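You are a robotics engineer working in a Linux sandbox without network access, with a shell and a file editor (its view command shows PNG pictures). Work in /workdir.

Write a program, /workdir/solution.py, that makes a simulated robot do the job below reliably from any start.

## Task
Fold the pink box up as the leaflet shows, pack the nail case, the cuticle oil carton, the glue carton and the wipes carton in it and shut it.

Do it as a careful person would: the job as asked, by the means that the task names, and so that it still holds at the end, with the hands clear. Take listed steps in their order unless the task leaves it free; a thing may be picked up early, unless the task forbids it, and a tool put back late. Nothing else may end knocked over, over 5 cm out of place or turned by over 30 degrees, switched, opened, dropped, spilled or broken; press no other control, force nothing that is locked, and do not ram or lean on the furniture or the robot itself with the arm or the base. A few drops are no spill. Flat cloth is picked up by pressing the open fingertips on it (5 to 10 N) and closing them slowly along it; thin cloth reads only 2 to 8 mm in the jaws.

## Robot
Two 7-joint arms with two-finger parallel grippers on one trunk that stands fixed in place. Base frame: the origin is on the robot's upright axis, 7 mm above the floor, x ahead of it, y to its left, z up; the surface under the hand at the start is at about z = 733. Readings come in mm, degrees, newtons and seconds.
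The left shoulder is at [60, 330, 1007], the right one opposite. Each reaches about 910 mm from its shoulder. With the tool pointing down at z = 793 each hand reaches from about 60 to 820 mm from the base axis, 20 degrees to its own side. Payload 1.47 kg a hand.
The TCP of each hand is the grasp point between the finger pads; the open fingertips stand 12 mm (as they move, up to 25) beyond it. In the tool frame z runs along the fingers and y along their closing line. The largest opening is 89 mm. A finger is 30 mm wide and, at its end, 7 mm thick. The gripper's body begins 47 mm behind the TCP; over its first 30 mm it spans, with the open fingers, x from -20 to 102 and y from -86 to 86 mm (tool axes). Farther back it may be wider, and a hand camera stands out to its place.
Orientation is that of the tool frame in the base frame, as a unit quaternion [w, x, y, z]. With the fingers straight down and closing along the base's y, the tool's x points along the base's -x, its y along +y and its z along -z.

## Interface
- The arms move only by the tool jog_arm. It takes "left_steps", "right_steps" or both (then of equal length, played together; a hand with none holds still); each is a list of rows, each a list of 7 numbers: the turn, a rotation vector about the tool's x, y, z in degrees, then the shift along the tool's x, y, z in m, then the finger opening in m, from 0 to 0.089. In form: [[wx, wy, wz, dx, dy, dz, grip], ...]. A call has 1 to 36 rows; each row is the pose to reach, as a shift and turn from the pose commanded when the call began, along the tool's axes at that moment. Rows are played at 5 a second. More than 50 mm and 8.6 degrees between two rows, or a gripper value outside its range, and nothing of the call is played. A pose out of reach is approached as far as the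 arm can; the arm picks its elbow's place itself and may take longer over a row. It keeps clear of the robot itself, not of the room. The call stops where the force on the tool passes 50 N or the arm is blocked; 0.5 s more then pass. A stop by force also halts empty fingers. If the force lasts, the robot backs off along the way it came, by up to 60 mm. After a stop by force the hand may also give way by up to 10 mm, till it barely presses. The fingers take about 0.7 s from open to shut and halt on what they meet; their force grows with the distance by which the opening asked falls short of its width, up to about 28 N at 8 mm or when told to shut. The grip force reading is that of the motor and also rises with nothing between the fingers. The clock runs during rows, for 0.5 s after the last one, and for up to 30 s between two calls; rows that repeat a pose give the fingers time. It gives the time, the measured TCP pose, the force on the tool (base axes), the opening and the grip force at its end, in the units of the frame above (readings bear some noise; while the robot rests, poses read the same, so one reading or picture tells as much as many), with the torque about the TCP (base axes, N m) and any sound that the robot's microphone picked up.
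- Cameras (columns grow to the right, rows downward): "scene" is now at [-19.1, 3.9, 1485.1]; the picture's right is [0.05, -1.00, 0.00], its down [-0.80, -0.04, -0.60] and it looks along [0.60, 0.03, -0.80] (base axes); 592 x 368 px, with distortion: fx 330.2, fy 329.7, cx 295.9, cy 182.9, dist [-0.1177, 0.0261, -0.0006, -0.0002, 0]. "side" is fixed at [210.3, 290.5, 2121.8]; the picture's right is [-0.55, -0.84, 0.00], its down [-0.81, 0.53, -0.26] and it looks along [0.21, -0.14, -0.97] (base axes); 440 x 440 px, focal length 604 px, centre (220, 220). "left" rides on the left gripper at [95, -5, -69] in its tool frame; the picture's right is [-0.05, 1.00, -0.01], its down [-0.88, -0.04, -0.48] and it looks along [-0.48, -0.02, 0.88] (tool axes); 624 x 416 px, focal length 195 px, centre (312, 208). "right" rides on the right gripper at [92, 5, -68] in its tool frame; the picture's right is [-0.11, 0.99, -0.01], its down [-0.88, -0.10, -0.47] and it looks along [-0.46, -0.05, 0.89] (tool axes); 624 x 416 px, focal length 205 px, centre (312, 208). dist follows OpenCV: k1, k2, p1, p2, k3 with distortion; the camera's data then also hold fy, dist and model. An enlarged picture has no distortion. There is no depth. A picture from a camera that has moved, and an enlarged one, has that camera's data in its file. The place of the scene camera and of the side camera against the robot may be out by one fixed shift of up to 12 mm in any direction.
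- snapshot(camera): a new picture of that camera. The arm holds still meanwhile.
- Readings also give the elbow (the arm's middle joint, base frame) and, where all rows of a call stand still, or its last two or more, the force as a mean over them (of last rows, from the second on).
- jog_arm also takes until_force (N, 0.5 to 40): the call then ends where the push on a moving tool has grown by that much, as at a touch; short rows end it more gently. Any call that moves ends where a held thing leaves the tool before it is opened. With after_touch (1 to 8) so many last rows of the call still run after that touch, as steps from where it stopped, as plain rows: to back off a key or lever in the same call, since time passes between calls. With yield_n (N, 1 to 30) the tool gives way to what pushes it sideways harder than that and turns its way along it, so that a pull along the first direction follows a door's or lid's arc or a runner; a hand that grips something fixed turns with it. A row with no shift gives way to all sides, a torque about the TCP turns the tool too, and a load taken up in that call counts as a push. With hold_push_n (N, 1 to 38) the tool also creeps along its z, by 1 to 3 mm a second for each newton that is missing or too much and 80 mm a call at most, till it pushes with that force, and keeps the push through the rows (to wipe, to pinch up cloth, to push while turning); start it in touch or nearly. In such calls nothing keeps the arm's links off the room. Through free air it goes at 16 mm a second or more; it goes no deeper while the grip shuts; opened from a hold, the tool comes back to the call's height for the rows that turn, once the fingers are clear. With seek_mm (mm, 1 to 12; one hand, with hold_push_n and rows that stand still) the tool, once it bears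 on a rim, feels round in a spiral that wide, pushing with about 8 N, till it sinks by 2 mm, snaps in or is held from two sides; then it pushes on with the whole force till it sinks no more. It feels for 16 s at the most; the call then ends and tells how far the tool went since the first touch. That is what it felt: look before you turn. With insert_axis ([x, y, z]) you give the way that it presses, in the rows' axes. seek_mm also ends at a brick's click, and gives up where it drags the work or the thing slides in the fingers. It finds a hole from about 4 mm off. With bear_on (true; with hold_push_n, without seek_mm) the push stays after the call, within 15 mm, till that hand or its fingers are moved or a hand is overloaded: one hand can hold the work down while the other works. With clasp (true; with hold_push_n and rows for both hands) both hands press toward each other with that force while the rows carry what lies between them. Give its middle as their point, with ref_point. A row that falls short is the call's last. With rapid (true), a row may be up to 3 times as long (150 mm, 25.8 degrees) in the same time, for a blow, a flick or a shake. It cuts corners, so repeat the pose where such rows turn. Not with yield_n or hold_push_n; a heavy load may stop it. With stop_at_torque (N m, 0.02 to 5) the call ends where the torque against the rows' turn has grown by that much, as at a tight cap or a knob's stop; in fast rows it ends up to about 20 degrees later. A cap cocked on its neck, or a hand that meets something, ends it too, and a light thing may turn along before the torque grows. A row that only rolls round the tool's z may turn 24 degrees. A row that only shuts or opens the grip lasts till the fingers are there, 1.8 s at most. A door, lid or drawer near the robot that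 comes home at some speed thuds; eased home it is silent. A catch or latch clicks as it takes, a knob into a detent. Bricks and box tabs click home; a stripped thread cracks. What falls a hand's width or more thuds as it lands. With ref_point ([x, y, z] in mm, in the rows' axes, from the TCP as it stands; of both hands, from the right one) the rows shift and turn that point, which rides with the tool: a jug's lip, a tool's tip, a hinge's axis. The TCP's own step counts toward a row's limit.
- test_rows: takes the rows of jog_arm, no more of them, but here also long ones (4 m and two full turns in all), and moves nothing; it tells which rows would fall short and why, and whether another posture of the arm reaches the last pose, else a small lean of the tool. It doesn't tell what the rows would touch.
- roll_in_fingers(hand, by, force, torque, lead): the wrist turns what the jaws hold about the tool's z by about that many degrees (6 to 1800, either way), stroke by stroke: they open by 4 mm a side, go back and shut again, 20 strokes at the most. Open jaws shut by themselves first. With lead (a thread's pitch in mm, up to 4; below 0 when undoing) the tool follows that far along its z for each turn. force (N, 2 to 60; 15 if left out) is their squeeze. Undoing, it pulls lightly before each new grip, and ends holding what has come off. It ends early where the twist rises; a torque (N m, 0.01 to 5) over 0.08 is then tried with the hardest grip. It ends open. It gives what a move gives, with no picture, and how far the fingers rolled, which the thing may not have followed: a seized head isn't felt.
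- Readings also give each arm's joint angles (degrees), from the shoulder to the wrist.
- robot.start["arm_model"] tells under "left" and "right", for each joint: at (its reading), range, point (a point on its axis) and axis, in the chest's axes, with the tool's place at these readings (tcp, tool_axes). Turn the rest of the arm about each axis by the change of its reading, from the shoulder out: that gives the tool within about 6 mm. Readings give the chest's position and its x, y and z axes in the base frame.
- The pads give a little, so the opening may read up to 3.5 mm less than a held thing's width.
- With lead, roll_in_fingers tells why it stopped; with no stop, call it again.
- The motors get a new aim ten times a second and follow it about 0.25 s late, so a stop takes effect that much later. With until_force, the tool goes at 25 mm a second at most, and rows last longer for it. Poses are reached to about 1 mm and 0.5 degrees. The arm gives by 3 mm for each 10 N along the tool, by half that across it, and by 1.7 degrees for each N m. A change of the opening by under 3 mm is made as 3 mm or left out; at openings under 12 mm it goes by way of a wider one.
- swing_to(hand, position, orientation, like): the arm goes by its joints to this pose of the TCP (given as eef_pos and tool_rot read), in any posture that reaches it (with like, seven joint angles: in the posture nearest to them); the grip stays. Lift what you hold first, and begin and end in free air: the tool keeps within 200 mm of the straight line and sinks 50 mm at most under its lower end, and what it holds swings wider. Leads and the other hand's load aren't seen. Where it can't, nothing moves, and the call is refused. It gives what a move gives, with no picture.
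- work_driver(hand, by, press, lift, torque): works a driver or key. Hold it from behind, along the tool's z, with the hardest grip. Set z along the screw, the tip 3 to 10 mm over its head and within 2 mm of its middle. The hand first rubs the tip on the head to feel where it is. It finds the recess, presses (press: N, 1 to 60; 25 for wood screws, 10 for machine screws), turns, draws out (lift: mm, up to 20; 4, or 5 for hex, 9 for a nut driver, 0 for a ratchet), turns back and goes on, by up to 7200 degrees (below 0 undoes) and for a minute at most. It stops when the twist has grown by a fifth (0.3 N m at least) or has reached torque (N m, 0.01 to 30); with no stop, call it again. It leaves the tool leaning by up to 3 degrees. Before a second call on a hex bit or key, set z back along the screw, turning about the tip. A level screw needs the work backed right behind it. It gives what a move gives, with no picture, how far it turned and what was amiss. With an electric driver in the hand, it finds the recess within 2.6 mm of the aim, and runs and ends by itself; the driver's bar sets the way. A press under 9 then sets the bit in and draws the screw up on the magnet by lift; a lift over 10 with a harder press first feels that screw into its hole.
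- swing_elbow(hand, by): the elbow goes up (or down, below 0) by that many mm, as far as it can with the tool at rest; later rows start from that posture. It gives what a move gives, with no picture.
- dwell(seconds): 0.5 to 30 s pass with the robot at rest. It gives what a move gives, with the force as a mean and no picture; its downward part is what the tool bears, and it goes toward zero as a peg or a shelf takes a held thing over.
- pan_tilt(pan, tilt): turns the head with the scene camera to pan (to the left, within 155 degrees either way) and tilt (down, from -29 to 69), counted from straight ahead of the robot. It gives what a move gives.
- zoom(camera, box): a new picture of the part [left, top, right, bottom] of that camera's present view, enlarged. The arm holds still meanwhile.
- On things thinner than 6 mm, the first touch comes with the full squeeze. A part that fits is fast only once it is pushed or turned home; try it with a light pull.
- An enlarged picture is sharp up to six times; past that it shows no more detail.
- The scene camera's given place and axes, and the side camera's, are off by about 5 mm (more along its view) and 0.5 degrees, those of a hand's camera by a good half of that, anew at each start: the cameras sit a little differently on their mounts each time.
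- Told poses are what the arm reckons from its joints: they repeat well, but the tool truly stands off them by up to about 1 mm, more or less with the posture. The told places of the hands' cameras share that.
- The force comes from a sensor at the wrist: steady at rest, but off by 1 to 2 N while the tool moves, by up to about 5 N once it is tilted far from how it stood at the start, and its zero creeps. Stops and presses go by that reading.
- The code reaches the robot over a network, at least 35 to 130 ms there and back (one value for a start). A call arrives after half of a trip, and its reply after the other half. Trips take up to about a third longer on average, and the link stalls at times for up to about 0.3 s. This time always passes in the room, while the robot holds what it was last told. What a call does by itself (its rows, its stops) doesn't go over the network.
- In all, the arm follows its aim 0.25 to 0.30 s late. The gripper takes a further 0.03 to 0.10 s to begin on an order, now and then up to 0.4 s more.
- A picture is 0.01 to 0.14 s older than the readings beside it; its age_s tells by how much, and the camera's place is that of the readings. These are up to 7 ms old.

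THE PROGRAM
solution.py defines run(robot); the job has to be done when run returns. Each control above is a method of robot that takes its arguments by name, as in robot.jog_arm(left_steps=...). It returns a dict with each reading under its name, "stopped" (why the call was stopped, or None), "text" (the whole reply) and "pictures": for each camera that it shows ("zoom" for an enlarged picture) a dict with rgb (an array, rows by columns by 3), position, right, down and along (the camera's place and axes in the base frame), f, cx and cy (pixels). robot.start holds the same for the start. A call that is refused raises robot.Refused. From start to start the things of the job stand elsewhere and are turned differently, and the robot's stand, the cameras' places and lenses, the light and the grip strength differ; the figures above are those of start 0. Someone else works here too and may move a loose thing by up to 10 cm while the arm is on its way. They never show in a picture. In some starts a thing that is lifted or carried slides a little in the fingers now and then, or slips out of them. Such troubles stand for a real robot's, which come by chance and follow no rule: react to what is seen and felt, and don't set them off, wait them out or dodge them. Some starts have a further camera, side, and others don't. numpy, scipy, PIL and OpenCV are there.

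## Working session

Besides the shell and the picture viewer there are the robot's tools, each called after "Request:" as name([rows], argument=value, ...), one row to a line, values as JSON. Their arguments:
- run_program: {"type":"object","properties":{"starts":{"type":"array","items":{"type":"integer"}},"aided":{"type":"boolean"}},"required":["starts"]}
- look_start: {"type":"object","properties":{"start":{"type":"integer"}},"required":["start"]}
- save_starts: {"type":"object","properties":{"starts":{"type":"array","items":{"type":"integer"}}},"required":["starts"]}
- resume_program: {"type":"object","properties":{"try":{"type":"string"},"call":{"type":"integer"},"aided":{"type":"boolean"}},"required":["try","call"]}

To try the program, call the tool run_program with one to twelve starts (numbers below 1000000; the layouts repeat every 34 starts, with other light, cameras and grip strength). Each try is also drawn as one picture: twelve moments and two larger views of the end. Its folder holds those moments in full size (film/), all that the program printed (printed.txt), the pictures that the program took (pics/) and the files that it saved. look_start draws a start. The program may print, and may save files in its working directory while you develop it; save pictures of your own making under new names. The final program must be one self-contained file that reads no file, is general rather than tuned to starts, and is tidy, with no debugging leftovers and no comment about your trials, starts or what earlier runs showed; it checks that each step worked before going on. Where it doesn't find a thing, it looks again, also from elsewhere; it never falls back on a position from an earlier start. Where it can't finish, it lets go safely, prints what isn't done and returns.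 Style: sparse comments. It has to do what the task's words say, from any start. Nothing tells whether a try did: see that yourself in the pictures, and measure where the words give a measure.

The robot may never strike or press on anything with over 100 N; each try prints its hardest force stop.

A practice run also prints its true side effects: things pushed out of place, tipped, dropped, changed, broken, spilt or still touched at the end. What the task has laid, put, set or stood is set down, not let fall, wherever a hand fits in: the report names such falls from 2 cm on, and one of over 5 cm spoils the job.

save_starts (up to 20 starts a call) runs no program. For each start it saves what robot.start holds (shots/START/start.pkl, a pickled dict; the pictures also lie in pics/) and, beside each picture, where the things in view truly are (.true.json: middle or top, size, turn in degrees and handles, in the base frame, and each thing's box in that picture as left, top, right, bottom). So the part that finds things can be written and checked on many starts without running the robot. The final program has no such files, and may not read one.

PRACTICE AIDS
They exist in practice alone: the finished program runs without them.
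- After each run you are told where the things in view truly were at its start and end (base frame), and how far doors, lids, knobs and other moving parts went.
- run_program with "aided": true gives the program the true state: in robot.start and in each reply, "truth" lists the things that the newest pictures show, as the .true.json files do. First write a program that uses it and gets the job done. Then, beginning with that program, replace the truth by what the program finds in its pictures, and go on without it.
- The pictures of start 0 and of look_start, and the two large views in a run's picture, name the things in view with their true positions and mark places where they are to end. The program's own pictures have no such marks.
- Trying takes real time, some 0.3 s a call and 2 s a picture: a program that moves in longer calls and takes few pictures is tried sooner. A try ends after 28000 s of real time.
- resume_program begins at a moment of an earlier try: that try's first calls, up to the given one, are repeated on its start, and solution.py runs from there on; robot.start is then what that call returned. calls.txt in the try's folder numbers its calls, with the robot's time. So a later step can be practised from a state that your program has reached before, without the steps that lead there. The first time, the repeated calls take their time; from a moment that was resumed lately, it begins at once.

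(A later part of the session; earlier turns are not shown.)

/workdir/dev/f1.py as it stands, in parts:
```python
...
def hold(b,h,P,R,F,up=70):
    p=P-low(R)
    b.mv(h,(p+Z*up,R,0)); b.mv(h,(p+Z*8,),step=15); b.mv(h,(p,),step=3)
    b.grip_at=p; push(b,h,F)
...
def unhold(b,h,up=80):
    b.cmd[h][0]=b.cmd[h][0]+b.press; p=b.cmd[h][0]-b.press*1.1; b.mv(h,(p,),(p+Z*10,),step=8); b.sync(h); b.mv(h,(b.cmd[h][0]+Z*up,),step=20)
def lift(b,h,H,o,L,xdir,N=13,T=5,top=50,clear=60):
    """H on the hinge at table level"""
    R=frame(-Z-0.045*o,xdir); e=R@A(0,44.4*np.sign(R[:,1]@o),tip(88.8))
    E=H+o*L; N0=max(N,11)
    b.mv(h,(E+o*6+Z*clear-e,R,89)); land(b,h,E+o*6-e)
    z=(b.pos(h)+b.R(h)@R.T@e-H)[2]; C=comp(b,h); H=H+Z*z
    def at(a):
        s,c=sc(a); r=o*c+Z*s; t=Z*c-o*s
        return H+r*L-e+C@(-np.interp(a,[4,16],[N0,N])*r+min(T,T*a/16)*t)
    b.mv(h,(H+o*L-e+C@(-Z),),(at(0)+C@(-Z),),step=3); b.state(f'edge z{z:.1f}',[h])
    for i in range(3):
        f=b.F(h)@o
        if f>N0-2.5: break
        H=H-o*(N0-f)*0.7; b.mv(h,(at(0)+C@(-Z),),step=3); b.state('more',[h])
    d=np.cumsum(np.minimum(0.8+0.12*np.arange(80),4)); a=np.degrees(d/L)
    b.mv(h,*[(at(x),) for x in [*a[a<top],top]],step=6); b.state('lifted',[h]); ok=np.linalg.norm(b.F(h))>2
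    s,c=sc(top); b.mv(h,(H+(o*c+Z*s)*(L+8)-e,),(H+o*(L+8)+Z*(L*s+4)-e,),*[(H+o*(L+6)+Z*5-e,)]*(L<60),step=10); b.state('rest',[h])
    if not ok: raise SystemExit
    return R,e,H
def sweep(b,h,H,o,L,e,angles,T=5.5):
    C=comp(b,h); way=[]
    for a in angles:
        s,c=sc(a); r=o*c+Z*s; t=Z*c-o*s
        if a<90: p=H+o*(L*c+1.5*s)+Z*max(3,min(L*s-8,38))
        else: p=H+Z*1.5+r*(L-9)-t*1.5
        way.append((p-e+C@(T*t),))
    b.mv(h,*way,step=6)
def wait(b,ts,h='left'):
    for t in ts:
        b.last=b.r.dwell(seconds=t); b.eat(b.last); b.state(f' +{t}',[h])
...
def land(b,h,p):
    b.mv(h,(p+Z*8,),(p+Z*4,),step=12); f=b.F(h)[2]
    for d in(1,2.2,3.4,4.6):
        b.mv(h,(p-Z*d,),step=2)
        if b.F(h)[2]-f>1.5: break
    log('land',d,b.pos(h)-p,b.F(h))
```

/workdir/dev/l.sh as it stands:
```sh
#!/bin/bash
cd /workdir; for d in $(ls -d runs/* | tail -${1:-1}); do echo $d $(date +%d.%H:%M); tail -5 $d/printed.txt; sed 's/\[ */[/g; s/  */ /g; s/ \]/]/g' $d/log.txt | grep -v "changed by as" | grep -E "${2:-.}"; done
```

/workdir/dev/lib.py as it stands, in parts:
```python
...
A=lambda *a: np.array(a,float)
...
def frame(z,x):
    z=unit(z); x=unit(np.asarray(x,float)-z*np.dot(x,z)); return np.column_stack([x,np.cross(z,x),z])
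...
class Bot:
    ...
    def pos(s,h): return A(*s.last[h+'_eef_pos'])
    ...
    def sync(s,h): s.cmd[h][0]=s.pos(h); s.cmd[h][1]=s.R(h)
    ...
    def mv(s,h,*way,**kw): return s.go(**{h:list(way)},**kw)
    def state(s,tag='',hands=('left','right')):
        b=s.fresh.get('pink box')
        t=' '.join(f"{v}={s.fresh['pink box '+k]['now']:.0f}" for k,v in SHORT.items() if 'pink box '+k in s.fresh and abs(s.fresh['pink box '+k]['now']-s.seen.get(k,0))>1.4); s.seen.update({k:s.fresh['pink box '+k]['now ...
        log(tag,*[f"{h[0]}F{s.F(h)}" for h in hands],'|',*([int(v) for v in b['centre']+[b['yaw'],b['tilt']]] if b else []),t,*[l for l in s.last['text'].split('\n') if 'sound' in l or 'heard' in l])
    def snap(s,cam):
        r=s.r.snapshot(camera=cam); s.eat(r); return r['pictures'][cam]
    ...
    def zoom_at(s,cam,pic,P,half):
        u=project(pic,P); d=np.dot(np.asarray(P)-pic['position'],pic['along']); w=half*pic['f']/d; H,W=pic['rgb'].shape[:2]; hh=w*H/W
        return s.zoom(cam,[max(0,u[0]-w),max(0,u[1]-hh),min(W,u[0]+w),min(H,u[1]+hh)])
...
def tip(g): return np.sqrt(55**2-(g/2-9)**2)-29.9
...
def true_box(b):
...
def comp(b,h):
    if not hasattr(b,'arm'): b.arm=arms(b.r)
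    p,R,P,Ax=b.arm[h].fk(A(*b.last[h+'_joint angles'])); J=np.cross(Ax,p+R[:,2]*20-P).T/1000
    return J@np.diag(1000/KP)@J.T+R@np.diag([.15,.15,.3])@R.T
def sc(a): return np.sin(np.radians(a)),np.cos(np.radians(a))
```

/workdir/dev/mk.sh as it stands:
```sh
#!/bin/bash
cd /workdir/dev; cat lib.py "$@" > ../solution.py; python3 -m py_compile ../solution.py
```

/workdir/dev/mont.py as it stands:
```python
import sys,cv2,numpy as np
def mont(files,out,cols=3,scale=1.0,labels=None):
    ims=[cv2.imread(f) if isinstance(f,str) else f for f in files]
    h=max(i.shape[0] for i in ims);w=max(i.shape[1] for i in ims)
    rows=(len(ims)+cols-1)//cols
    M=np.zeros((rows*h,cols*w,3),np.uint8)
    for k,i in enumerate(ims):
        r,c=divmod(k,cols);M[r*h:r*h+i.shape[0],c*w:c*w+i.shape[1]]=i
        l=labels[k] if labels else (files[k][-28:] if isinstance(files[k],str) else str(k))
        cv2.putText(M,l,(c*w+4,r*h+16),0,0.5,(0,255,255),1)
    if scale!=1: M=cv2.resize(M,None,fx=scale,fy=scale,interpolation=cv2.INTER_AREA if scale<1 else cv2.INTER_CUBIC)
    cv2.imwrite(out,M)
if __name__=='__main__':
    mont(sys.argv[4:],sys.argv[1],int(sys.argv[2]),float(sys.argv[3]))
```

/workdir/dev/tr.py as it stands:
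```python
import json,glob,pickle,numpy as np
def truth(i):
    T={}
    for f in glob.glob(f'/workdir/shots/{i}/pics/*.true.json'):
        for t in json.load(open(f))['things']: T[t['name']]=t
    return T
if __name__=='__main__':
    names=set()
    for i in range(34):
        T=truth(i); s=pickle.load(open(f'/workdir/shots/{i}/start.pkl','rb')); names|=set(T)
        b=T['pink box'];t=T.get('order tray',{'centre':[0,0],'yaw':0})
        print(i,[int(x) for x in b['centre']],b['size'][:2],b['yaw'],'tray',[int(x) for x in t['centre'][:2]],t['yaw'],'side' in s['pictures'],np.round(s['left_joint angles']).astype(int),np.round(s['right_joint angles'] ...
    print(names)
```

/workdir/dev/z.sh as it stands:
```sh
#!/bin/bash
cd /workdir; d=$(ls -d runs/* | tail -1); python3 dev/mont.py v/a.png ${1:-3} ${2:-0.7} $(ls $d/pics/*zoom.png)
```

View /workdir/v/a.png

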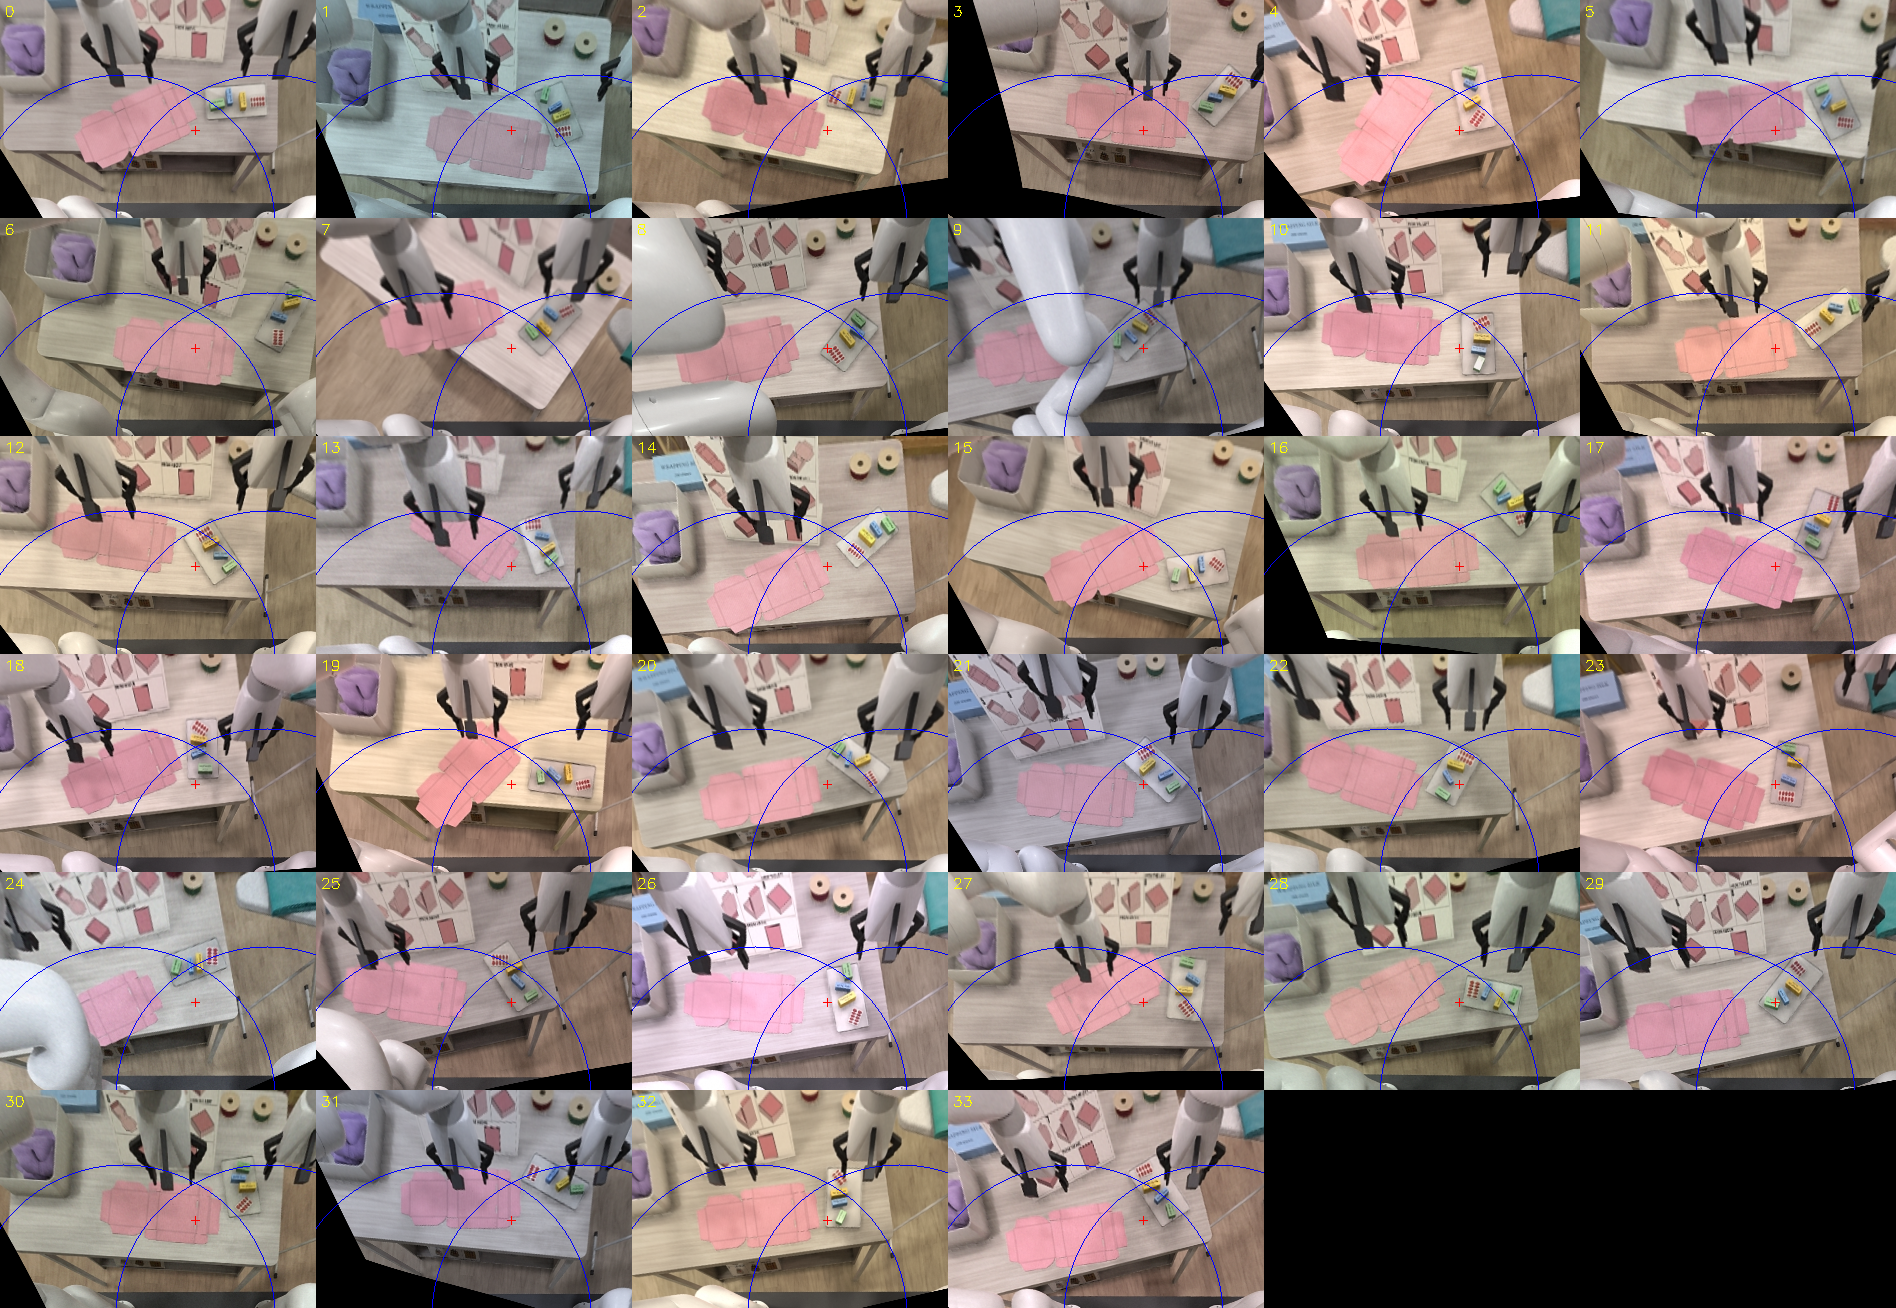

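```bash
cd /workdir && python3 - <<'E'
import sys; sys.path.insert(0,'dev')
from tr import truth
T=truth(16)
for k in ('pink box','pink box lid','pink box lid flap','pink box left lid wing','pink box back wall','pink box inner wall','pink box inside','nail case'):
    print(T.get(k))
print(list(T))
E
cat dev/rect.py; ls runs/004_start0/pics v
```

```text
{'name': 'pink box', 'centre': [533.0, 101.0, 735.0], 'size': [173.0, 183.0, 3.0], 'yaw': 6.0, 'tilt': 0, 'foot_top_z': [733.0, 736.0], 'box': [224, 148, 333, 236]}
{'name': 'pink box lid', 'centre': [511.0, 326.0, 735.0], 'moves': 'turns', 'axis': [1.0, 0.1, 0.0], 'pivot': [520.0, 240.0, 735.0], 'now': 0.0, 'shut_open': [90.0, 0.0], 'box': [355, 134, 459, 223]}
None
{'name': 'pink box left lid wing', 'centre': [410.0, 319.0, 735.0], 'handles': [[396.0, 329.0, 735.0]], 'moves': 'turns', 'axis': [-0.1, 1.0, 0.0], 'pivot': [429.0, 318.0, 735.0], 'now': 0.0, 'shut_open': [90.0, 0.0], 'box': [359, 110, 455, 147]}
{'name': 'pink box back wall', 'centre': [522.0, 216.0, 735.0], 'moves': 'turns', 'axis': [1.0, 0.1, 0.0], 'pivot': [524.0, 192.0, 735.0], 'now': -0.0, 'shut_open': [90.0, 0.0], 'box': [328, 145, 356, 227]}
None
{'name': 'pink box inside', 'top': [533.0, 103.0, 736.0], 'size': [146.0, 146.0], 'yaw': 6.0}
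{'name': 'nail case', 'centre': [695.0, -300.0, 747.0], 'size': [51.0, 75.0, 19.0], 'yaw': -162.0, 'tilt': 0, 'foot_top_z': [738.0, 757.0], 'box': [98, 250, 146, 277]}
['pink box', 'nail case', 'pink box inside', 'cuticle oil carton', 'glue carton', 'wipes carton', 'pink box left back ear', 'pink box left side', 'pink box back wall', 'pink box left lid wing', 'pink box left front ear', 'pink box lid', 'pink box front wall', 'pink box right back ear', 'pink box right side', 'pink box wall top']
import sys,os; sys.path.insert(0,'/workdir/dev'); os.chdir('/tmp')
from lib import *
os.chdir('/workdir')
from tr import truth
# average true geometry in the box frame
acc={}
for i in range(34):
    T=truth(i); b=T['pink box']; 
    P=[(n,k,np.array(t[k]).reshape(-1)[:3]) for n,t in T.items() if n.startswith('pink box ') for k in('centre','pivot','handles','top') if k in t]
    yaw=b['yaw']; c=np.array(b['centre']); R=rot(Z,yaw)
    num=den=0
    for n,k,p in P:
        q=R.T@(p-c)
        if n[9:] in('lid','lid flap','inner wall','wall top','front wall','back wall'): num+=-q[0]*q[1]; den+=q[1]**2
    R=rot(Z,yaw+np.degrees(num/den))
    for n,k,p in P: acc.setdefault((n[9:],k),[]).append(R.T@(p-c))
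for k in sorted(acc): print(k,np.mean(acc[k],0),len(acc[k]))
pics=pickle.load(open('runs/004_start0/blank.pkl','rb'))
c=A(547,198,735.5); Rb=rot(Z,23.2); s=3
vv,uu=np.meshgrid(np.arange(-220,380,1/s),np.arange(-150,150,1/s))
P=c+np.stack([uu,vv,0*uu],-1)@Rb.T
out=np.zeros(uu.shape+(3,),np.uint8); best=np.full(uu.shape,1e9)
for p in pics:
    m=project(p,P).astype(np.float32); H,W=p['rgb'].shape[:2]
    d=np.maximum(abs(m[...,0]-W/2)/W,abs(m[...,1]-H/2)/H)
    im=cv2.remap(p['rgb'][...,::-1],m[...,0],m[...,1],cv2.INTER_CUBIC); k=d<best; out[k]=im[k]; best[k]=d[k]
for v in range(-220,380,20): cv2.line(out,((v+220)*s,0),((v+220)*s,12),(255,0,0)); cv2.putText(out,str(v),((v+220)*s-14,24),0,0.4,(255,0,0))
for u in range(-140,150,20): cv2.putText(out,str(u),(0,(u+150)*s+4),0,0.4,(255,0,0))
for v in range(-220,380,20):
    for u in range(-140,150,20): cv2.circle(out,((v+220)*s,(u+150)*s),1,(255,0,0),-1)
cv2.imwrite('v/a.png',out)
runs/004_start0/pics:
000_left.json
000_left.png
000_right.json
000_right.png
000_scene.json
000_scene.png
000_side.json
000_side.png
002_left.json
002_left.png
003_zoom.json
003_zoom.png
004_zoom.json
004_zoom.png
007_left.json
007_left.png
008_zoom.json
008_zoom.png
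009_zoom.json
009_zoom.png
011_left.json
011_left.png
012_zoom.json
012_zoom.png
013_zoom.json
013_zoom.png
017_scene.json
017_scene.png
019_zoom.json
019_zoom.png
021_zoom.json
021_zoom.png
024_zoom.json
024_zoom.png
026_zoom.json
026_zoom.png
027_zoom.json
027_zoom.png
030_zoom.json
030_zoom.png
031_zoom.json
031_zoom.png

v:
a.png
```

```bash
cd /workdir && python3 dev/rect.py >/dev/null && cp v/a.png v/blank.png && python3 dev/mont.py v/b.png 3 1.0 runs/004_start0/pics/0{19,21,24}_zoom.png
```

```text
(no output)
```

View /workdir/v/blank.png

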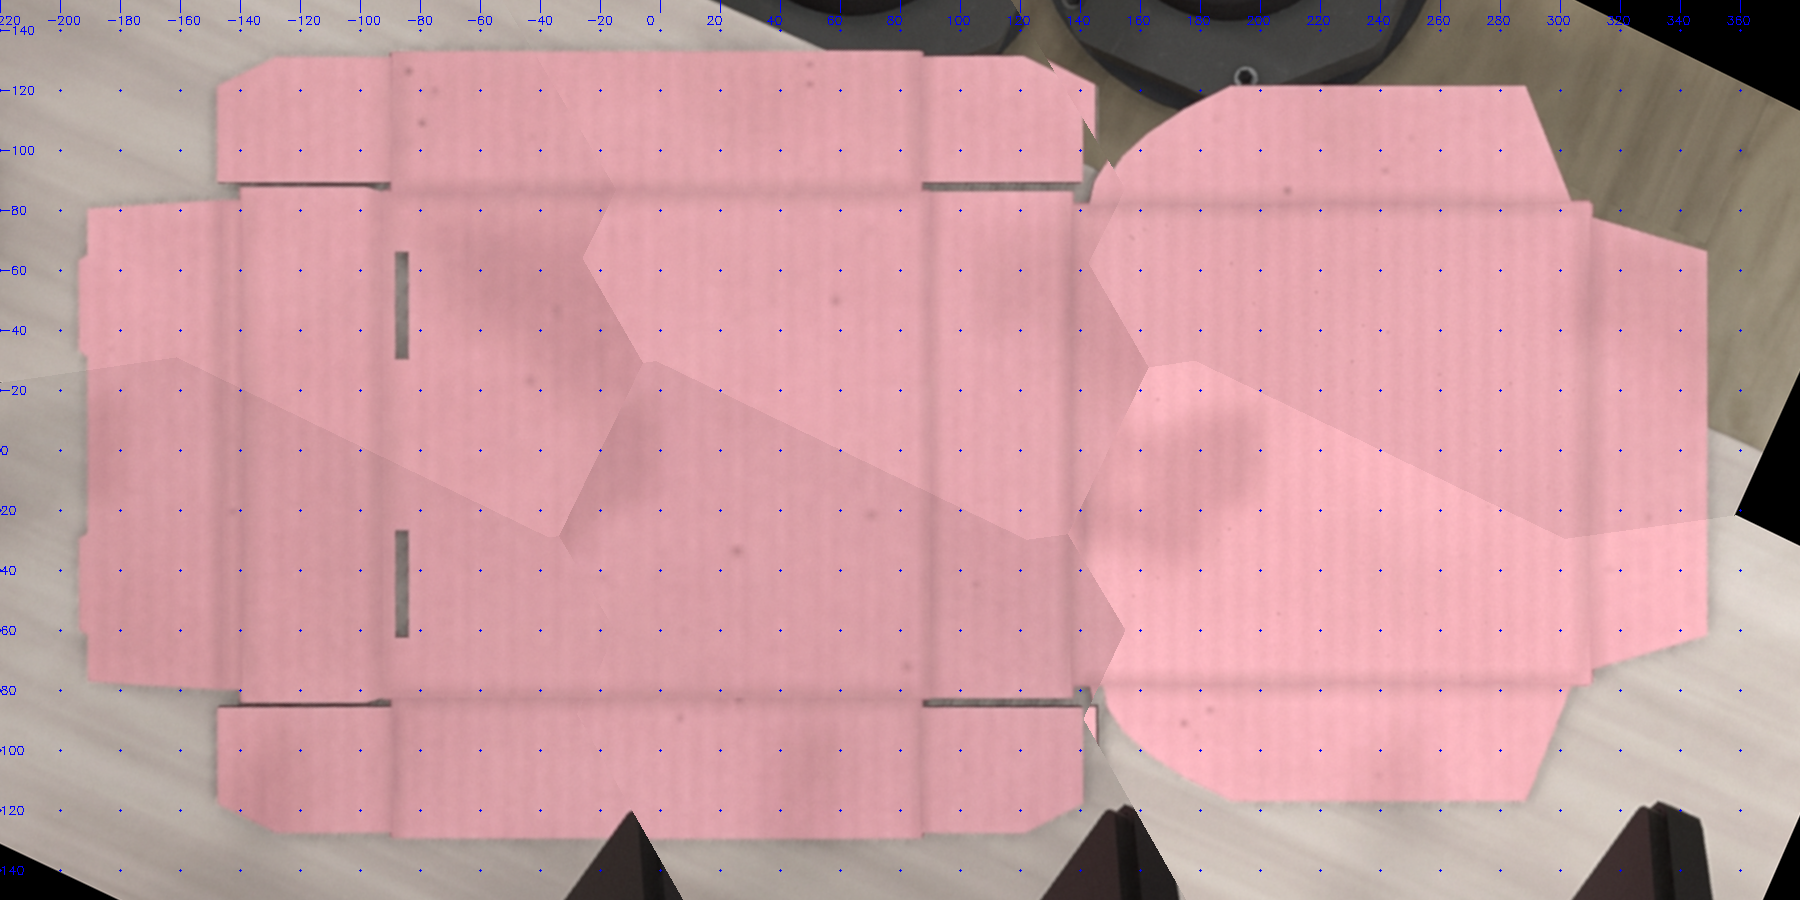

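```bash
cd /workdir && cat > dev/e5.py <<'E'
def fold(b,Hb,ob,xb,over,L=40,g=20):
    h='left'; c,Rb=true_box(b); o=Rb@ob
    R,e,H=lift(b,h,c+Rb@Hb,o,L,Rb@xb,clear=55)
    c,Rb=true_box(b); H=c+Rb@Hb
    e=R@A(0,g/2*np.sign(R[:,1]@o),tip(g)); b.mv(h,(b.cmd[h][0]+Z*55,),(H+o*(L+g+14)+Z*55-e,R,g),(),(H+o*(L+g+14)+Z*4-e,),step=15) if g==0 else None
    if g: e=R@A(0,44.4*np.sign(R[:,1]@o),tip(88.8))
    else: e=e-o*4.2
    sweep(b,h,H,o,L,e,[*range(15,over,8),over],T=5); b.state('over',[h])
    sn,cs=sc(over); p=H+Z*1.5+(o*cs+Z*sn)*(L-9)-(Z*cs-o*sn)*1.5-e
    wait(b,(3,))
    b.mv(h,(p+o*25+Z*22,),(p+o*50+Z*22,),(p+o*50+Z*55,),step=10); b.state('fold done',[h])
def run(robot):
    b=Bot(robot); b.snap('scene'); c,Rb=true_box(b); W=lambda *p:c+Rb@A(*p)
    Rr=Rb@frame(A(0,0.6,-1),X); b.mv('left',(W(-90,290,150),Rb@frame(-Z,Y))); b.mv('right',(W(0,-100,170),Rr),(W(0,170,170),))
    hold(b,'right',W(0,190,3),Rr,A(0,0,-35))
    fold(b,A(-82,255,0),-X,Y,165); fold(b,A(82,255,0),X,Y,165)
    b.mv('left',(W(0,320,130),),(None,Rb@frame(-Z,X)))
    fold(b,A(0,312.4,0),Y,X,170,g=0)
    unhold(b,'right',100); b.mv('left',(W(0,400,200),)); c,Rb=true_box(b)
    hold(b,'right',W(0,20,3),Rb@frame(A(0,0.45,-1),X),A(0,0,-25),up=100)
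    b.zoom_at('scene',b.snap('scene'),W(0,130,20),260); b.state('end')
E
dev/mk.sh f1.py e5.py
```

```text
(no output)
```

Request:
resume_program(try="038_start16", call=126, aided=true)

```text
start 16: the program ran to its end; ended at 295 s after 15 calls; force stops 0; side effects: order box lid is still touched; picture: runs/039_start16/film.png
truly, at the start (base frame, mm): pink box middle [533.0, 101.0, 735.0], turned 6.0 degrees; nail case middle [695.0, -300.0, 747.0], turned -162.0 degrees; pink box inside top [533.0, 103.0, 736.0], turned 6.0 degrees; cuticle oil carton middle [753.0, -262.0, 750.0], turned 113.0 degrees; glue carton middle [776.0, -208.0, 747.0], turned -66.0 degrees; wipes carton middle [824.0, -190.0, 746.0], turned -39.0 degrees; pink box left back ear middle [412.0, 205.0, 735.0], turned to 0.0 degrees (shut 90.0, open 0.0); pink box left side middle [423.0, 90.0, 735.0], turned to 0.0 degrees (shut 90.0, open 0.0); pink box back wall middle [522.0, 216.0, 735.0], turned to -0.0 degrees (shut 90.0, open 0.0); pink box left lid wing middle [410.0, 319.0, 735.0], turned to 0.0 degrees (shut 90.0, open 0.0); pink box left front ear middle [435.0, -27.0, 735.0], turned to -0.0 degrees (shut 90.0, open 0.0); pink box lid middle [511.0, 326.0, 735.0], turned to 0.0 degrees (shut 90.0, open 0.0); pink box front wall middle [545.0, -14.0, 735.0], turned to -0.0 degrees (shut 90.0, open 0.0); pink box right back ear middle [632.0, 227.0, 735.0], turned to 0.0 degrees (shut 90.0, open 0.0); pink box right side middle [644.0, 112.0, 735.0], turned to 0.0 degrees (shut 90.0, open 0.0); pink box wall top middle [548.0, -41.0, 735.0], turned to -0.0 degrees (shut 90.0, open 0.0)
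truly, at the end (base frame, mm): pink box middle [536.0, 103.0, 735.0], turned 6.0 degrees; nail case middle [695.0, -300.0, 747.0], turned -162.0 degrees; pink box inside top [536.0, 105.0, 737.0], turned 6.0 degrees; cuticle oil carton middle [753.0, -262.0, 750.0], turned 113.0 degrees; glue carton middle [776.0, -208.0, 747.0], turned -66.0 degrees; wipes carton middle [824.0, -190.0, 746.0], turned -39.0 degrees; pink box left lid wing middle [414.0, 321.0, 735.0], turned to 0.1 degrees (shut 90.0, open 0.0); pink box lid middle [514.0, 328.0, 735.0], turned to 0.0 degrees (shut 90.0, open 0.0); pink box back wall middle [525.0, 218.0, 735.0], turned to -0.0 degrees (shut 90.0, open 0.0); pink box left back ear middle [467.0, 191.0, 759.0], turned to 76.2 degrees (shut 90.0, open 0.0); pink box right back ear middle [587.0, 203.0, 759.0], turned to 75.9 degrees (shut 90.0, open 0.0); pink box right lid wing middle [614.0, 341.0, 735.0], turned to 0.1 degrees (shut 90.0, open 0.0); pink box lid flap middle [504.0, 434.0, 735.0], turned to 0.0 degrees (shut 90.0, open 0.0); pink box left side middle [450.0, 95.0, 759.0], turned to 89.9 degrees (shut 90.0, open 0.0); pink box right side middle [622.0, 111.0, 759.0], turned to 90.0 degrees (shut 90.0, open 0.0); pink box inner wall middle [545.0, 19.0, 760.0], turned to 95.2 degrees (shut 90.0, open 0.0)
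truly, parts that move: pink box left back ear turns from 90 (shut) to 0 (open) degrees: 0 at the start, 0 to 76.3 on the way, 76.2 at the end; pink box left side turns from 90 (shut) to 0 (open) degrees: 0 at the start, 0 to 90 on the way, 89.9 at the end; pink box back wall turns from 90 (shut) to 0 (open) degrees: -0 at the start, -0 to -0 on the way, -0 at the end; pink box left lid wing turns from 90 (shut) to 0 (open) degrees: 0 at the start, 0 to 0.1 on the way, 0.1 at the end; pink box left front ear turns from 90 (shut) to 0 (open) degrees: -0 at the start, -0 to -0 on the way, -0 at the end; pink box lid turns from 90 (shut) to 0 (open) degrees: 0 at the start, 0 to 0 on the way, 0 at the end; pink box front wall turns from 90 (shut) to 0 (open) degrees: -0 at the start, -0 to 90.4 on the way, 89.4 at the end; pink box right back ear turns from 90 (shut) to 0 (open) degrees: 0 at the start, 0 to 76 on the way, 75.9 at the end
```

```bash
cd /workdir && dev/l.sh; dev/z.sh 2 1
```

```text
runs/039_start16 04.14:04
hold [-0.6 -1.1 -1.4] rF[-2.2 -4.8 33.6] | 536 103 735 6 0 LS=90 RS=90 LB=76 RB=76 IW=95
land 2.2 [0.6 0.1 -1.6] [0.2 0.4 3.2]
edge z-1.9 lF[-18. -1.4 4.9] | 536 103 735 6 0 
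lifted lF[0. 0.3 0.1] | 536 103 735 6 0 
rest lF[0.4 -0.2 0.2] | 536 103 735 6 0 ls: cannot access 'runs/039_start16/pics/*zoom.png': No such file or directory
Traceback (most recent call last):
  File "/workdir/dev/mont.py", line 14, in <module>
    mont(sys.argv[4:],sys.argv[1],int(sys.argv[2]),float(sys.argv[3]))
    ~~~~^^^^^^^^^^^^^^^^^^^^^^^^^^^^^^^^^^^^^^^^^^^^^^^^^^^^^^^^^^^^^^
  File "/workdir/dev/mont.py", line 4, in mont
    h=max(i.shape[0] for i in ims);w=max(i.shape[1] for i in ims)
ValueError: max() iterable argument is empty
```

```bash
cd /workdir && cat dev/film.py; tail -16 runs/039_start16/calls.txt | cut -c1-200; ls runs/039_start16/film
```

```text
import sys,glob,cv2
from mont import mont
d=sorted(glob.glob('/workdir/runs/*'))[-1] if sys.argv[1]=='-' else glob.glob(f'/workdir/runs/{sys.argv[1]}*')[0]
x0,y0,x1,y1=map(int,sys.argv[2:6]); s=float(sys.argv[6])
f=sorted(glob.glob(d+'/film/*'))
mont([cv2.resize(cv2.imread(a)[y0:y1,x0:x1],None,fx=s,fy=s,interpolation=cv2.INTER_CUBIC) for a in f],'/workdir/v/a.png',6,1,[a.split('/')[-1] for a in f])
126 266.2 s jog_arm
127 266.2 s snapshot
128 269.6 s jog_arm
129 273.0 s jog_arm
130 274.9 s jog_arm
131 276.6 s jog_arm
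132 277.8 s jog_arm
133 279.8 s jog_arm
134 281.0 s jog_arm
135 282.9 s jog_arm
136 284.5 s jog_arm
137 286.4 s jog_arm
138 287.2 s jog_arm
139 288.8 s jog_arm
140 293.2 s jog_arm
141 295.1 s jog_arm
00_231s.png
01_231s.png
02_243s.png
03_243s.png
04_258s.png
05_258s.png
06_266s.png
07_266s.png
08_281s.png
09_281s.png
10_295s.png
11_295s.png
```

View /workdir/runs/039_start16/film.png

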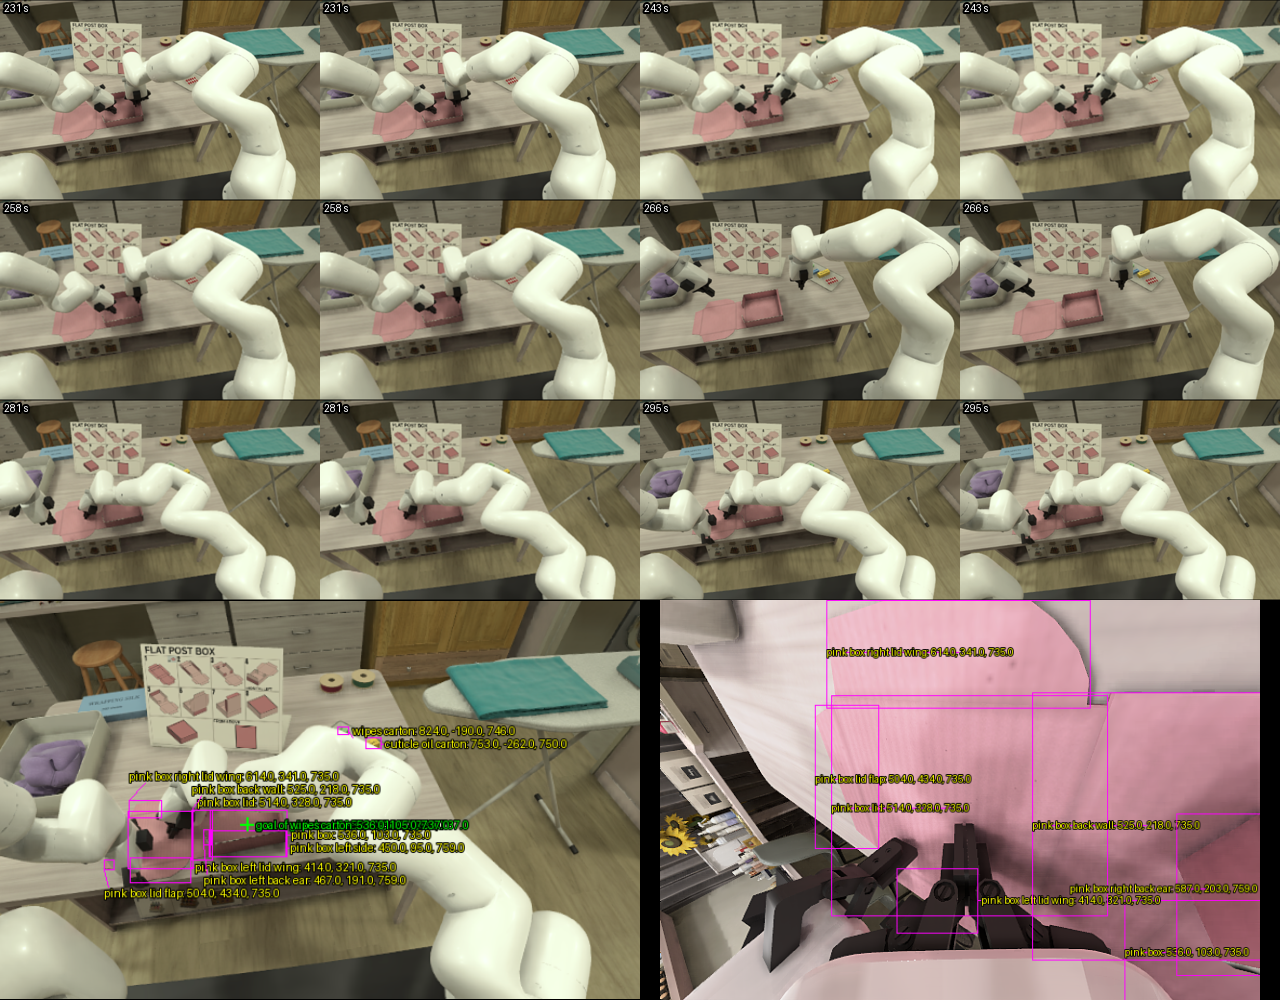

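```bash
cd /workdir
python3 - <<'E'
s=open('dev/e5.py').read()
s=s.replace("    hold(b,'right',W(0,190,3),Rr,A(0,0,-35))\n","""    hold(b,'right',W(0,190,3),Rr,A(0,0,-15)); b.cmd['right'][0]=b.grip_at+b.press; b.mv('right',(b.grip_at+b.press+Rb@X*40,),step=8); b.state('dragged'); b.sync('right'); unhold(b,'right',10); c,Rb=true_box(b)
    hold(b,'right',W(0,190,3),Rr,A(0,0,-35),up=15)
""")
open('dev/e5.py','w').write(s)
E
dev/mk.sh f1.py e5.py
```

```text
(no output)
```

Request:
resume_program(try="038_start16", call=126, aided=true)

```text
start 16: the program ran to its end; ended at 307 s after 25 calls; force stops 0; side effects: order box lid is still touched; picture: runs/040_start16/film.png
truly, at the start (base frame, mm): pink box middle [533.0, 101.0, 735.0], turned 6.0 degrees; nail case middle [695.0, -300.0, 747.0], turned -162.0 degrees; pink box inside top [533.0, 103.0, 736.0], turned 6.0 degrees; cuticle oil carton middle [753.0, -262.0, 750.0], turned 113.0 degrees; glue carton middle [776.0, -208.0, 747.0], turned -66.0 degrees; wipes carton middle [824.0, -190.0, 746.0], turned -39.0 degrees; pink box left back ear middle [412.0, 205.0, 735.0], turned to 0.0 degrees (shut 90.0, open 0.0); pink box left side middle [423.0, 90.0, 735.0], turned to 0.0 degrees (shut 90.0, open 0.0); pink box back wall middle [522.0, 216.0, 735.0], turned to -0.0 degrees (shut 90.0, open 0.0); pink box left lid wing middle [410.0, 319.0, 735.0], turned to 0.0 degrees (shut 90.0, open 0.0); pink box left front ear middle [435.0, -27.0, 735.0], turned to -0.0 degrees (shut 90.0, open 0.0); pink box lid middle [511.0, 326.0, 735.0], turned to 0.0 degrees (shut 90.0, open 0.0); pink box front wall middle [545.0, -14.0, 735.0], turned to -0.0 degrees (shut 90.0,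 open 0.0); pink box right back ear middle [632.0, 227.0, 735.0], turned to 0.0 degrees (shut 90.0, open 0.0); pink box right side middle [644.0, 112.0, 735.0], turned to 0.0 degrees (shut 90.0, open 0.0); pink box wall top middle [548.0, -41.0, 735.0], turned to -0.0 degrees (shut 90.0, open 0.0)
truly, at the end (base frame, mm): pink box middle [569.0, 107.0, 735.0], turned 3.0 degrees; nail case middle [695.0, -300.0, 747.0], turned -162.0 degrees; pink box inside top [569.0, 109.0, 737.0], turned 3.0 degrees; cuticle oil carton middle [753.0, -262.0, 750.0], turned 113.0 degrees; glue carton middle [776.0, -208.0, 747.0], turned -66.0 degrees; wipes carton middle [824.0, -190.0, 746.0], turned -39.0 degrees; pink box left lid wing middle [457.0, 331.0, 735.0], turned to 0.0 degrees (shut 90.0, open 0.0); pink box lid middle [557.0, 333.0, 735.0], turned to 0.0 degrees (shut 90.0, open 0.0); pink box back wall middle [563.0, 223.0, 735.0], turned to -0.0 degrees (shut 90.0, open 0.0); pink box lid flap middle [552.0, 439.0, 735.0], turned to 0.0 degrees (shut 90.0, open 0.0); pink box left back ear middle [504.0, 199.0, 759.0], turned to 76.2 degrees (shut 90.0, open 0.0); pink box right back ear middle [624.0, 205.0, 759.0], turned to 75.9 degrees (shut 90.0, open 0.0); pink box right lid wing middle [658.0, 341.0, 735.0], turned to 0.1 degrees (shut 90.0, open 0.0); pink box left side middle [482.0, 103.0, 759.0], turned to 89.9 degrees (shut 90.0, open 0.0); pink box right side middle [655.0, 112.0, 759.0], turned to 90.0 degrees (shut 90.0, open 0.0); pink box inner wall middle [573.0, 23.0, 760.0], turned to 95.2 degrees (shut 90.0, open 0.0)
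truly, parts that move: pink box left back ear turns from 90 (shut) to 0 (open) degrees: 0 at the start, 0 to 76.2 on the way, 76.2 at the end; pink box left side turns from 90 (shut) to 0 (open) degrees: 0 at the start, 0 to 90 on the way, 89.9 at the end; pink box back wall turns from 90 (shut) to 0 (open) degrees: -0 at the start, -0 to -0 on the way, -0 at the end; pink box left lid wing turns from 90 (shut) to 0 (open) degrees: 0 at the start, 0 to 1.6 on the way, 0 at the end; pink box left front ear turns from 90 (shut) to 0 (open) degrees: -0 at the start, -0 to -0 on the way, -0 at the end; pink box lid turns from 90 (shut) to 0 (open) degrees: 0 at the start, 0 to 0 on the way, 0 at the end; pink box front wall turns from 90 (shut) to 0 (open) degrees: -0 at the start, -0 to 89.4 on the way, 89.4 at the end; pink box right back ear turns from 90 (shut) to 0 (open) degrees: 0 at the start, 0 to 75.9 on the way, 75.9 at the end
```

```bash
cd /workdir && dev/l.sh; dev/z.sh 2 1 2>/dev/null
```

```text
runs/040_start16 04.14:06
hold [-0.5 -1. -0.7] rF[-0.4 -0.5 14.3] | 536 103 735 6 0 LS=90 RS=90 LB=76 RB=76 IW=95
dragged lF[0.3 0.2 0.] rF[-6.8 -0.9 16.] | 566 109 735 4 0 
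 stopped: row 3 (right hand): the arm was blocked (hand on something 
hold [-0.8 -0.1 -0.2] rF[-3.4 -4.6 34.2] | 568 108 735 4 0 
land 1 [0.3 0.5 0.4] [-1.3 0.6 4.]
edge z0.7 lF[-2.5 0.9 -0.6] | 569 107 735 3 0 LW=2
more lF[0.1 0.2 0.4] | 569 107 735 3 0 LW=0
more lF[0.1 -0.2 0.2] | 569 107 735 3 0 
more lF[0.1 -0.2 0.3] | 569 107 735 3 0 
lifted lF[0.1 0. 0.1] | 569 107 735 3 0 
rest lF[0. -0.1 0.] | 569 107 735 3 0 
```

```bash
cd /workdir && python3 - <<'E'
s=open('dev/f1.py').read()
a=s.index("def lift("); e=s.index("def sweep(")
s=s[:a]+'''def lift(b,h,H,o,L,xdir,N=13,T=5,top=50,clear=60):
    """H on the hinge at table level"""
    R=frame(-Z-0.065*o,xdir); e=R@A(0,44.4*np.sign(R[:,1]@o),tip(88.8))
    E=H+o*L
    b.mv(h,(E+o*6+Z*clear-e,R,89)); land(b,h,E+o*6-e); C=comp(b,h); z0=(b.pos(h)+e)[2]
    b.mv(h,(b.cmd[h][0]-o*8,),step=3)
    for i in range(6):
        F=b.F(h); b.state(f'edge {(b.pos(h)+e-E)@o:.1f} z{(b.pos(h)+e-E)[2]:.1f}',[h])
        if F@o>N-2: break
        d=C@(o*max(F@o-N,-9)+Z*(F[2]-2.5)); d[2]=min(d[2],C[2,2]*(F[2]-2.5)); b.mv(h,(b.cmd[h][0]+d,),step=3)
    H0=H+Z*(z0-H[2]); H=b.cmd[h][0]+C@F+e-o*L
    def at(a):
        s,c=sc(a); r=o*c+Z*s; t=Z*c-o*s
        return H+r*L-e+C@(-N*r+min(T,T*a/16)*t)
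    d=np.cumsum(np.minimum(0.8+0.12*np.arange(80),4)); a=np.degrees(d/L)
    b.mv(h,*[(at(x),) for x in [0,*a[a<top],top]],step=6); b.state(f'lifted {H-H0}',[h]); ok=np.linalg.norm(b.F(h))>2; H=H0
    s,c=sc(top); b.mv(h,(H+(o*c+Z*s)*(L+8)-e,),(H+o*(L+8)+Z*(L*s+4)-e,),*[(H+o*(L+6)+Z*5-e,)]*(L<60),step=10); b.state('rest',[h])
    if not ok: raise SystemExit
    return R,e,H
'''+s[e:]
open('dev/f1.py','w').write(s)
s=open('dev/e5.py').read()
s=s.replace("b.sync('right'); unhold(b,'right',10)","b.cmd['right'][0]=b.cmd['right'][0]-b.press; unhold(b,'right',10)")
open('dev/e5.py','w').write(s)
E
dev/mk.sh f1.py e5.py
```

```text
(no output)
```

Request:
resume_program(try="038_start16", call=126, aided=true)

```text
start 16: the program ran to its end; ended at 304 s after 23 calls; force stops 0; side effects: order box lid is still touched; picture: runs/041_start16/film.png
truly, at the start (base frame, mm): pink box middle [533.0, 101.0, 735.0], turned 6.0 degrees; nail case middle [695.0, -300.0, 747.0], turned -162.0 degrees; pink box inside top [533.0, 103.0, 736.0], turned 6.0 degrees; cuticle oil carton middle [753.0, -262.0, 750.0], turned 113.0 degrees; glue carton middle [776.0, -208.0, 747.0], turned -66.0 degrees; wipes carton middle [824.0, -190.0, 746.0], turned -39.0 degrees; pink box left back ear middle [412.0, 205.0, 735.0], turned to 0.0 degrees (shut 90.0, open 0.0); pink box left side middle [423.0, 90.0, 735.0], turned to 0.0 degrees (shut 90.0, open 0.0); pink box back wall middle [522.0, 216.0, 735.0], turned to -0.0 degrees (shut 90.0, open 0.0); pink box left lid wing middle [410.0, 319.0, 735.0], turned to 0.0 degrees (shut 90.0, open 0.0); pink box left front ear middle [435.0, -27.0, 735.0], turned to -0.0 degrees (shut 90.0, open 0.0);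 pink box lid middle [511.0, 326.0, 735.0], turned to 0.0 degrees (shut 90.0, open 0.0); pink box front wall middle [545.0, -14.0, 735.0], turned to -0.0 degrees (shut 90.0, open 0.0); pink box right back ear middle [632.0, 227.0, 735.0], turned to 0.0 degrees (shut 90.0, open 0.0); pink box right side middle [644.0, 112.0, 735.0], turned to 0.0 degrees (shut 90.0, open 0.0); pink box wall top middle [548.0, -41.0, 735.0], turned to -0.0 degrees (shut 90.0, open 0.0)
truly, at the end (base frame, mm): pink box middle [569.0, 109.0, 735.0], turned 4.0 degrees; nail case middle [695.0, -300.0, 747.0], turned -162.0 degrees; pink box inside top [569.0, 111.0, 737.0], turned 4.0 degrees; cuticle oil carton middle [753.0, -262.0, 750.0], turned 113.0 degrees; glue carton middle [776.0, -208.0, 747.0], turned -66.0 degrees; wipes carton middle [824.0, -190.0, 746.0], turned -39.0 degrees; pink box left lid wing middle [454.0, 332.0, 735.0], turned to 0.1 degrees (shut 90.0, open 0.0); pink box lid middle [555.0, 335.0, 735.0], turned to 0.0 degrees (shut 90.0, open 0.0); pink box back wall middle [562.0, 224.0, 735.0], turned to -0.0 degrees (shut 90.0, open 0.0); pink box right back ear middle [623.0, 207.0, 759.0], turned to 75.9 degrees (shut 90.0, open 0.0); pink box left back ear middle [503.0, 200.0, 759.0], turned to 76.2 degrees (shut 90.0, open 0.0); pink box right lid wing middle [655.0, 344.0, 735.0], turned to 0.1 degrees (shut 90.0, open 0.0); pink box lid flap middle [548.0, 440.0, 735.0], turned to 0.0 degrees (shut 90.0, open 0.0); pink box right side middle [655.0, 114.0, 759.0], turned to 90.0 degrees (shut 90.0, open 0.0); pink box left side middle [482.0, 104.0, 759.0], turned to 89.9 degrees (shut 90.0, open 0.0); pink box inner wall middle [574.0, 24.0,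 760.0], turned to 95.2 degrees (shut 90.0, open 0.0)
truly, parts that move: pink box left back ear turns from 90 (shut) to 0 (open) degrees: 0 at the start, 0 to 76.2 on the way, 76.2 at the end; pink box left side turns from 90 (shut) to 0 (open) degrees: 0 at the start, 0 to 90 on the way, 89.9 at the end; pink box back wall turns from 90 (shut) to 0 (open) degrees: -0 at the start, -0 to -0 on the way, -0 at the end; pink box left lid wing turns from 90 (shut) to 0 (open) degrees: 0 at the start, 0 to 0.1 on the way, 0.1 at the end; pink box left front ear turns from 90 (shut) to 0 (open) degrees: -0 at the start, -0 to -0 on the way, -0 at the end; pink box lid turns from 90 (shut) to 0 (open) degrees: 0 at the start, 0 to 0 on the way, 0 at the end; pink box front wall turns from 90 (shut) to 0 (open) degrees: -0 at the start, -0 to 89.4 on the way, 89.4 at the end; pink box right back ear turns from 90 (shut) to 0 (open) degrees: 0 at the start, 0 to 75.9 on the way, 75.9 at the end
```

```bash
cd /workdir && dev/l.sh; dev/z.sh 2 1 2>/dev/null
```

```text
runs/041_start16 04.14:08
hold [-0.5 -1. -0.7] rF[-0.4 -0.5 14.3] | 536 103 735 6 0 LS=90 RS=90 LB=76 RB=76 IW=95
dragged lF[0.3 0.2 0.] rF[-6.8 -0.9 16.] | 566 109 735 4 0 
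hold [-0.2 -0.6 -1.5] rF[-4.2 -7.3 33.8] | 568 108 735 4 0 
land 1 [0.3 0.4 0.4] [0.4 0.5 2.8]
edge -0.5 z0.1 lF[-2.9 -1.2 3.6] | 568 108 735 4 0 
edge -1.0 z-0.7 lF[-11.6 -0.1 8.4] | 568 108 735 4 0 
lifted [2.8 0.6 0.5] lF[0.1 0.1 0.1] | 569 109 735 4 0 
rest lF[0.1 0.1 -0.2] | 569 109 735 4 0 
```

```bash
cd /workdir && python3 - <<'E'
s=open('dev/f1.py').read()
s=s.replace("    b.mv(h,*[(at(x),) for x in [0,*a[a<top],top]],step=6);","    for x in [0,*a[a<top],top]: b.mv(h,(at(x),),step=6); b.state(f'{x:.0f} {b.pos(h)+e-E}')\n    0;")
open('dev/f1d.py','w').write(s)
E
dev/mk.sh f1d.py e5.py
```

```text
(no output)
```

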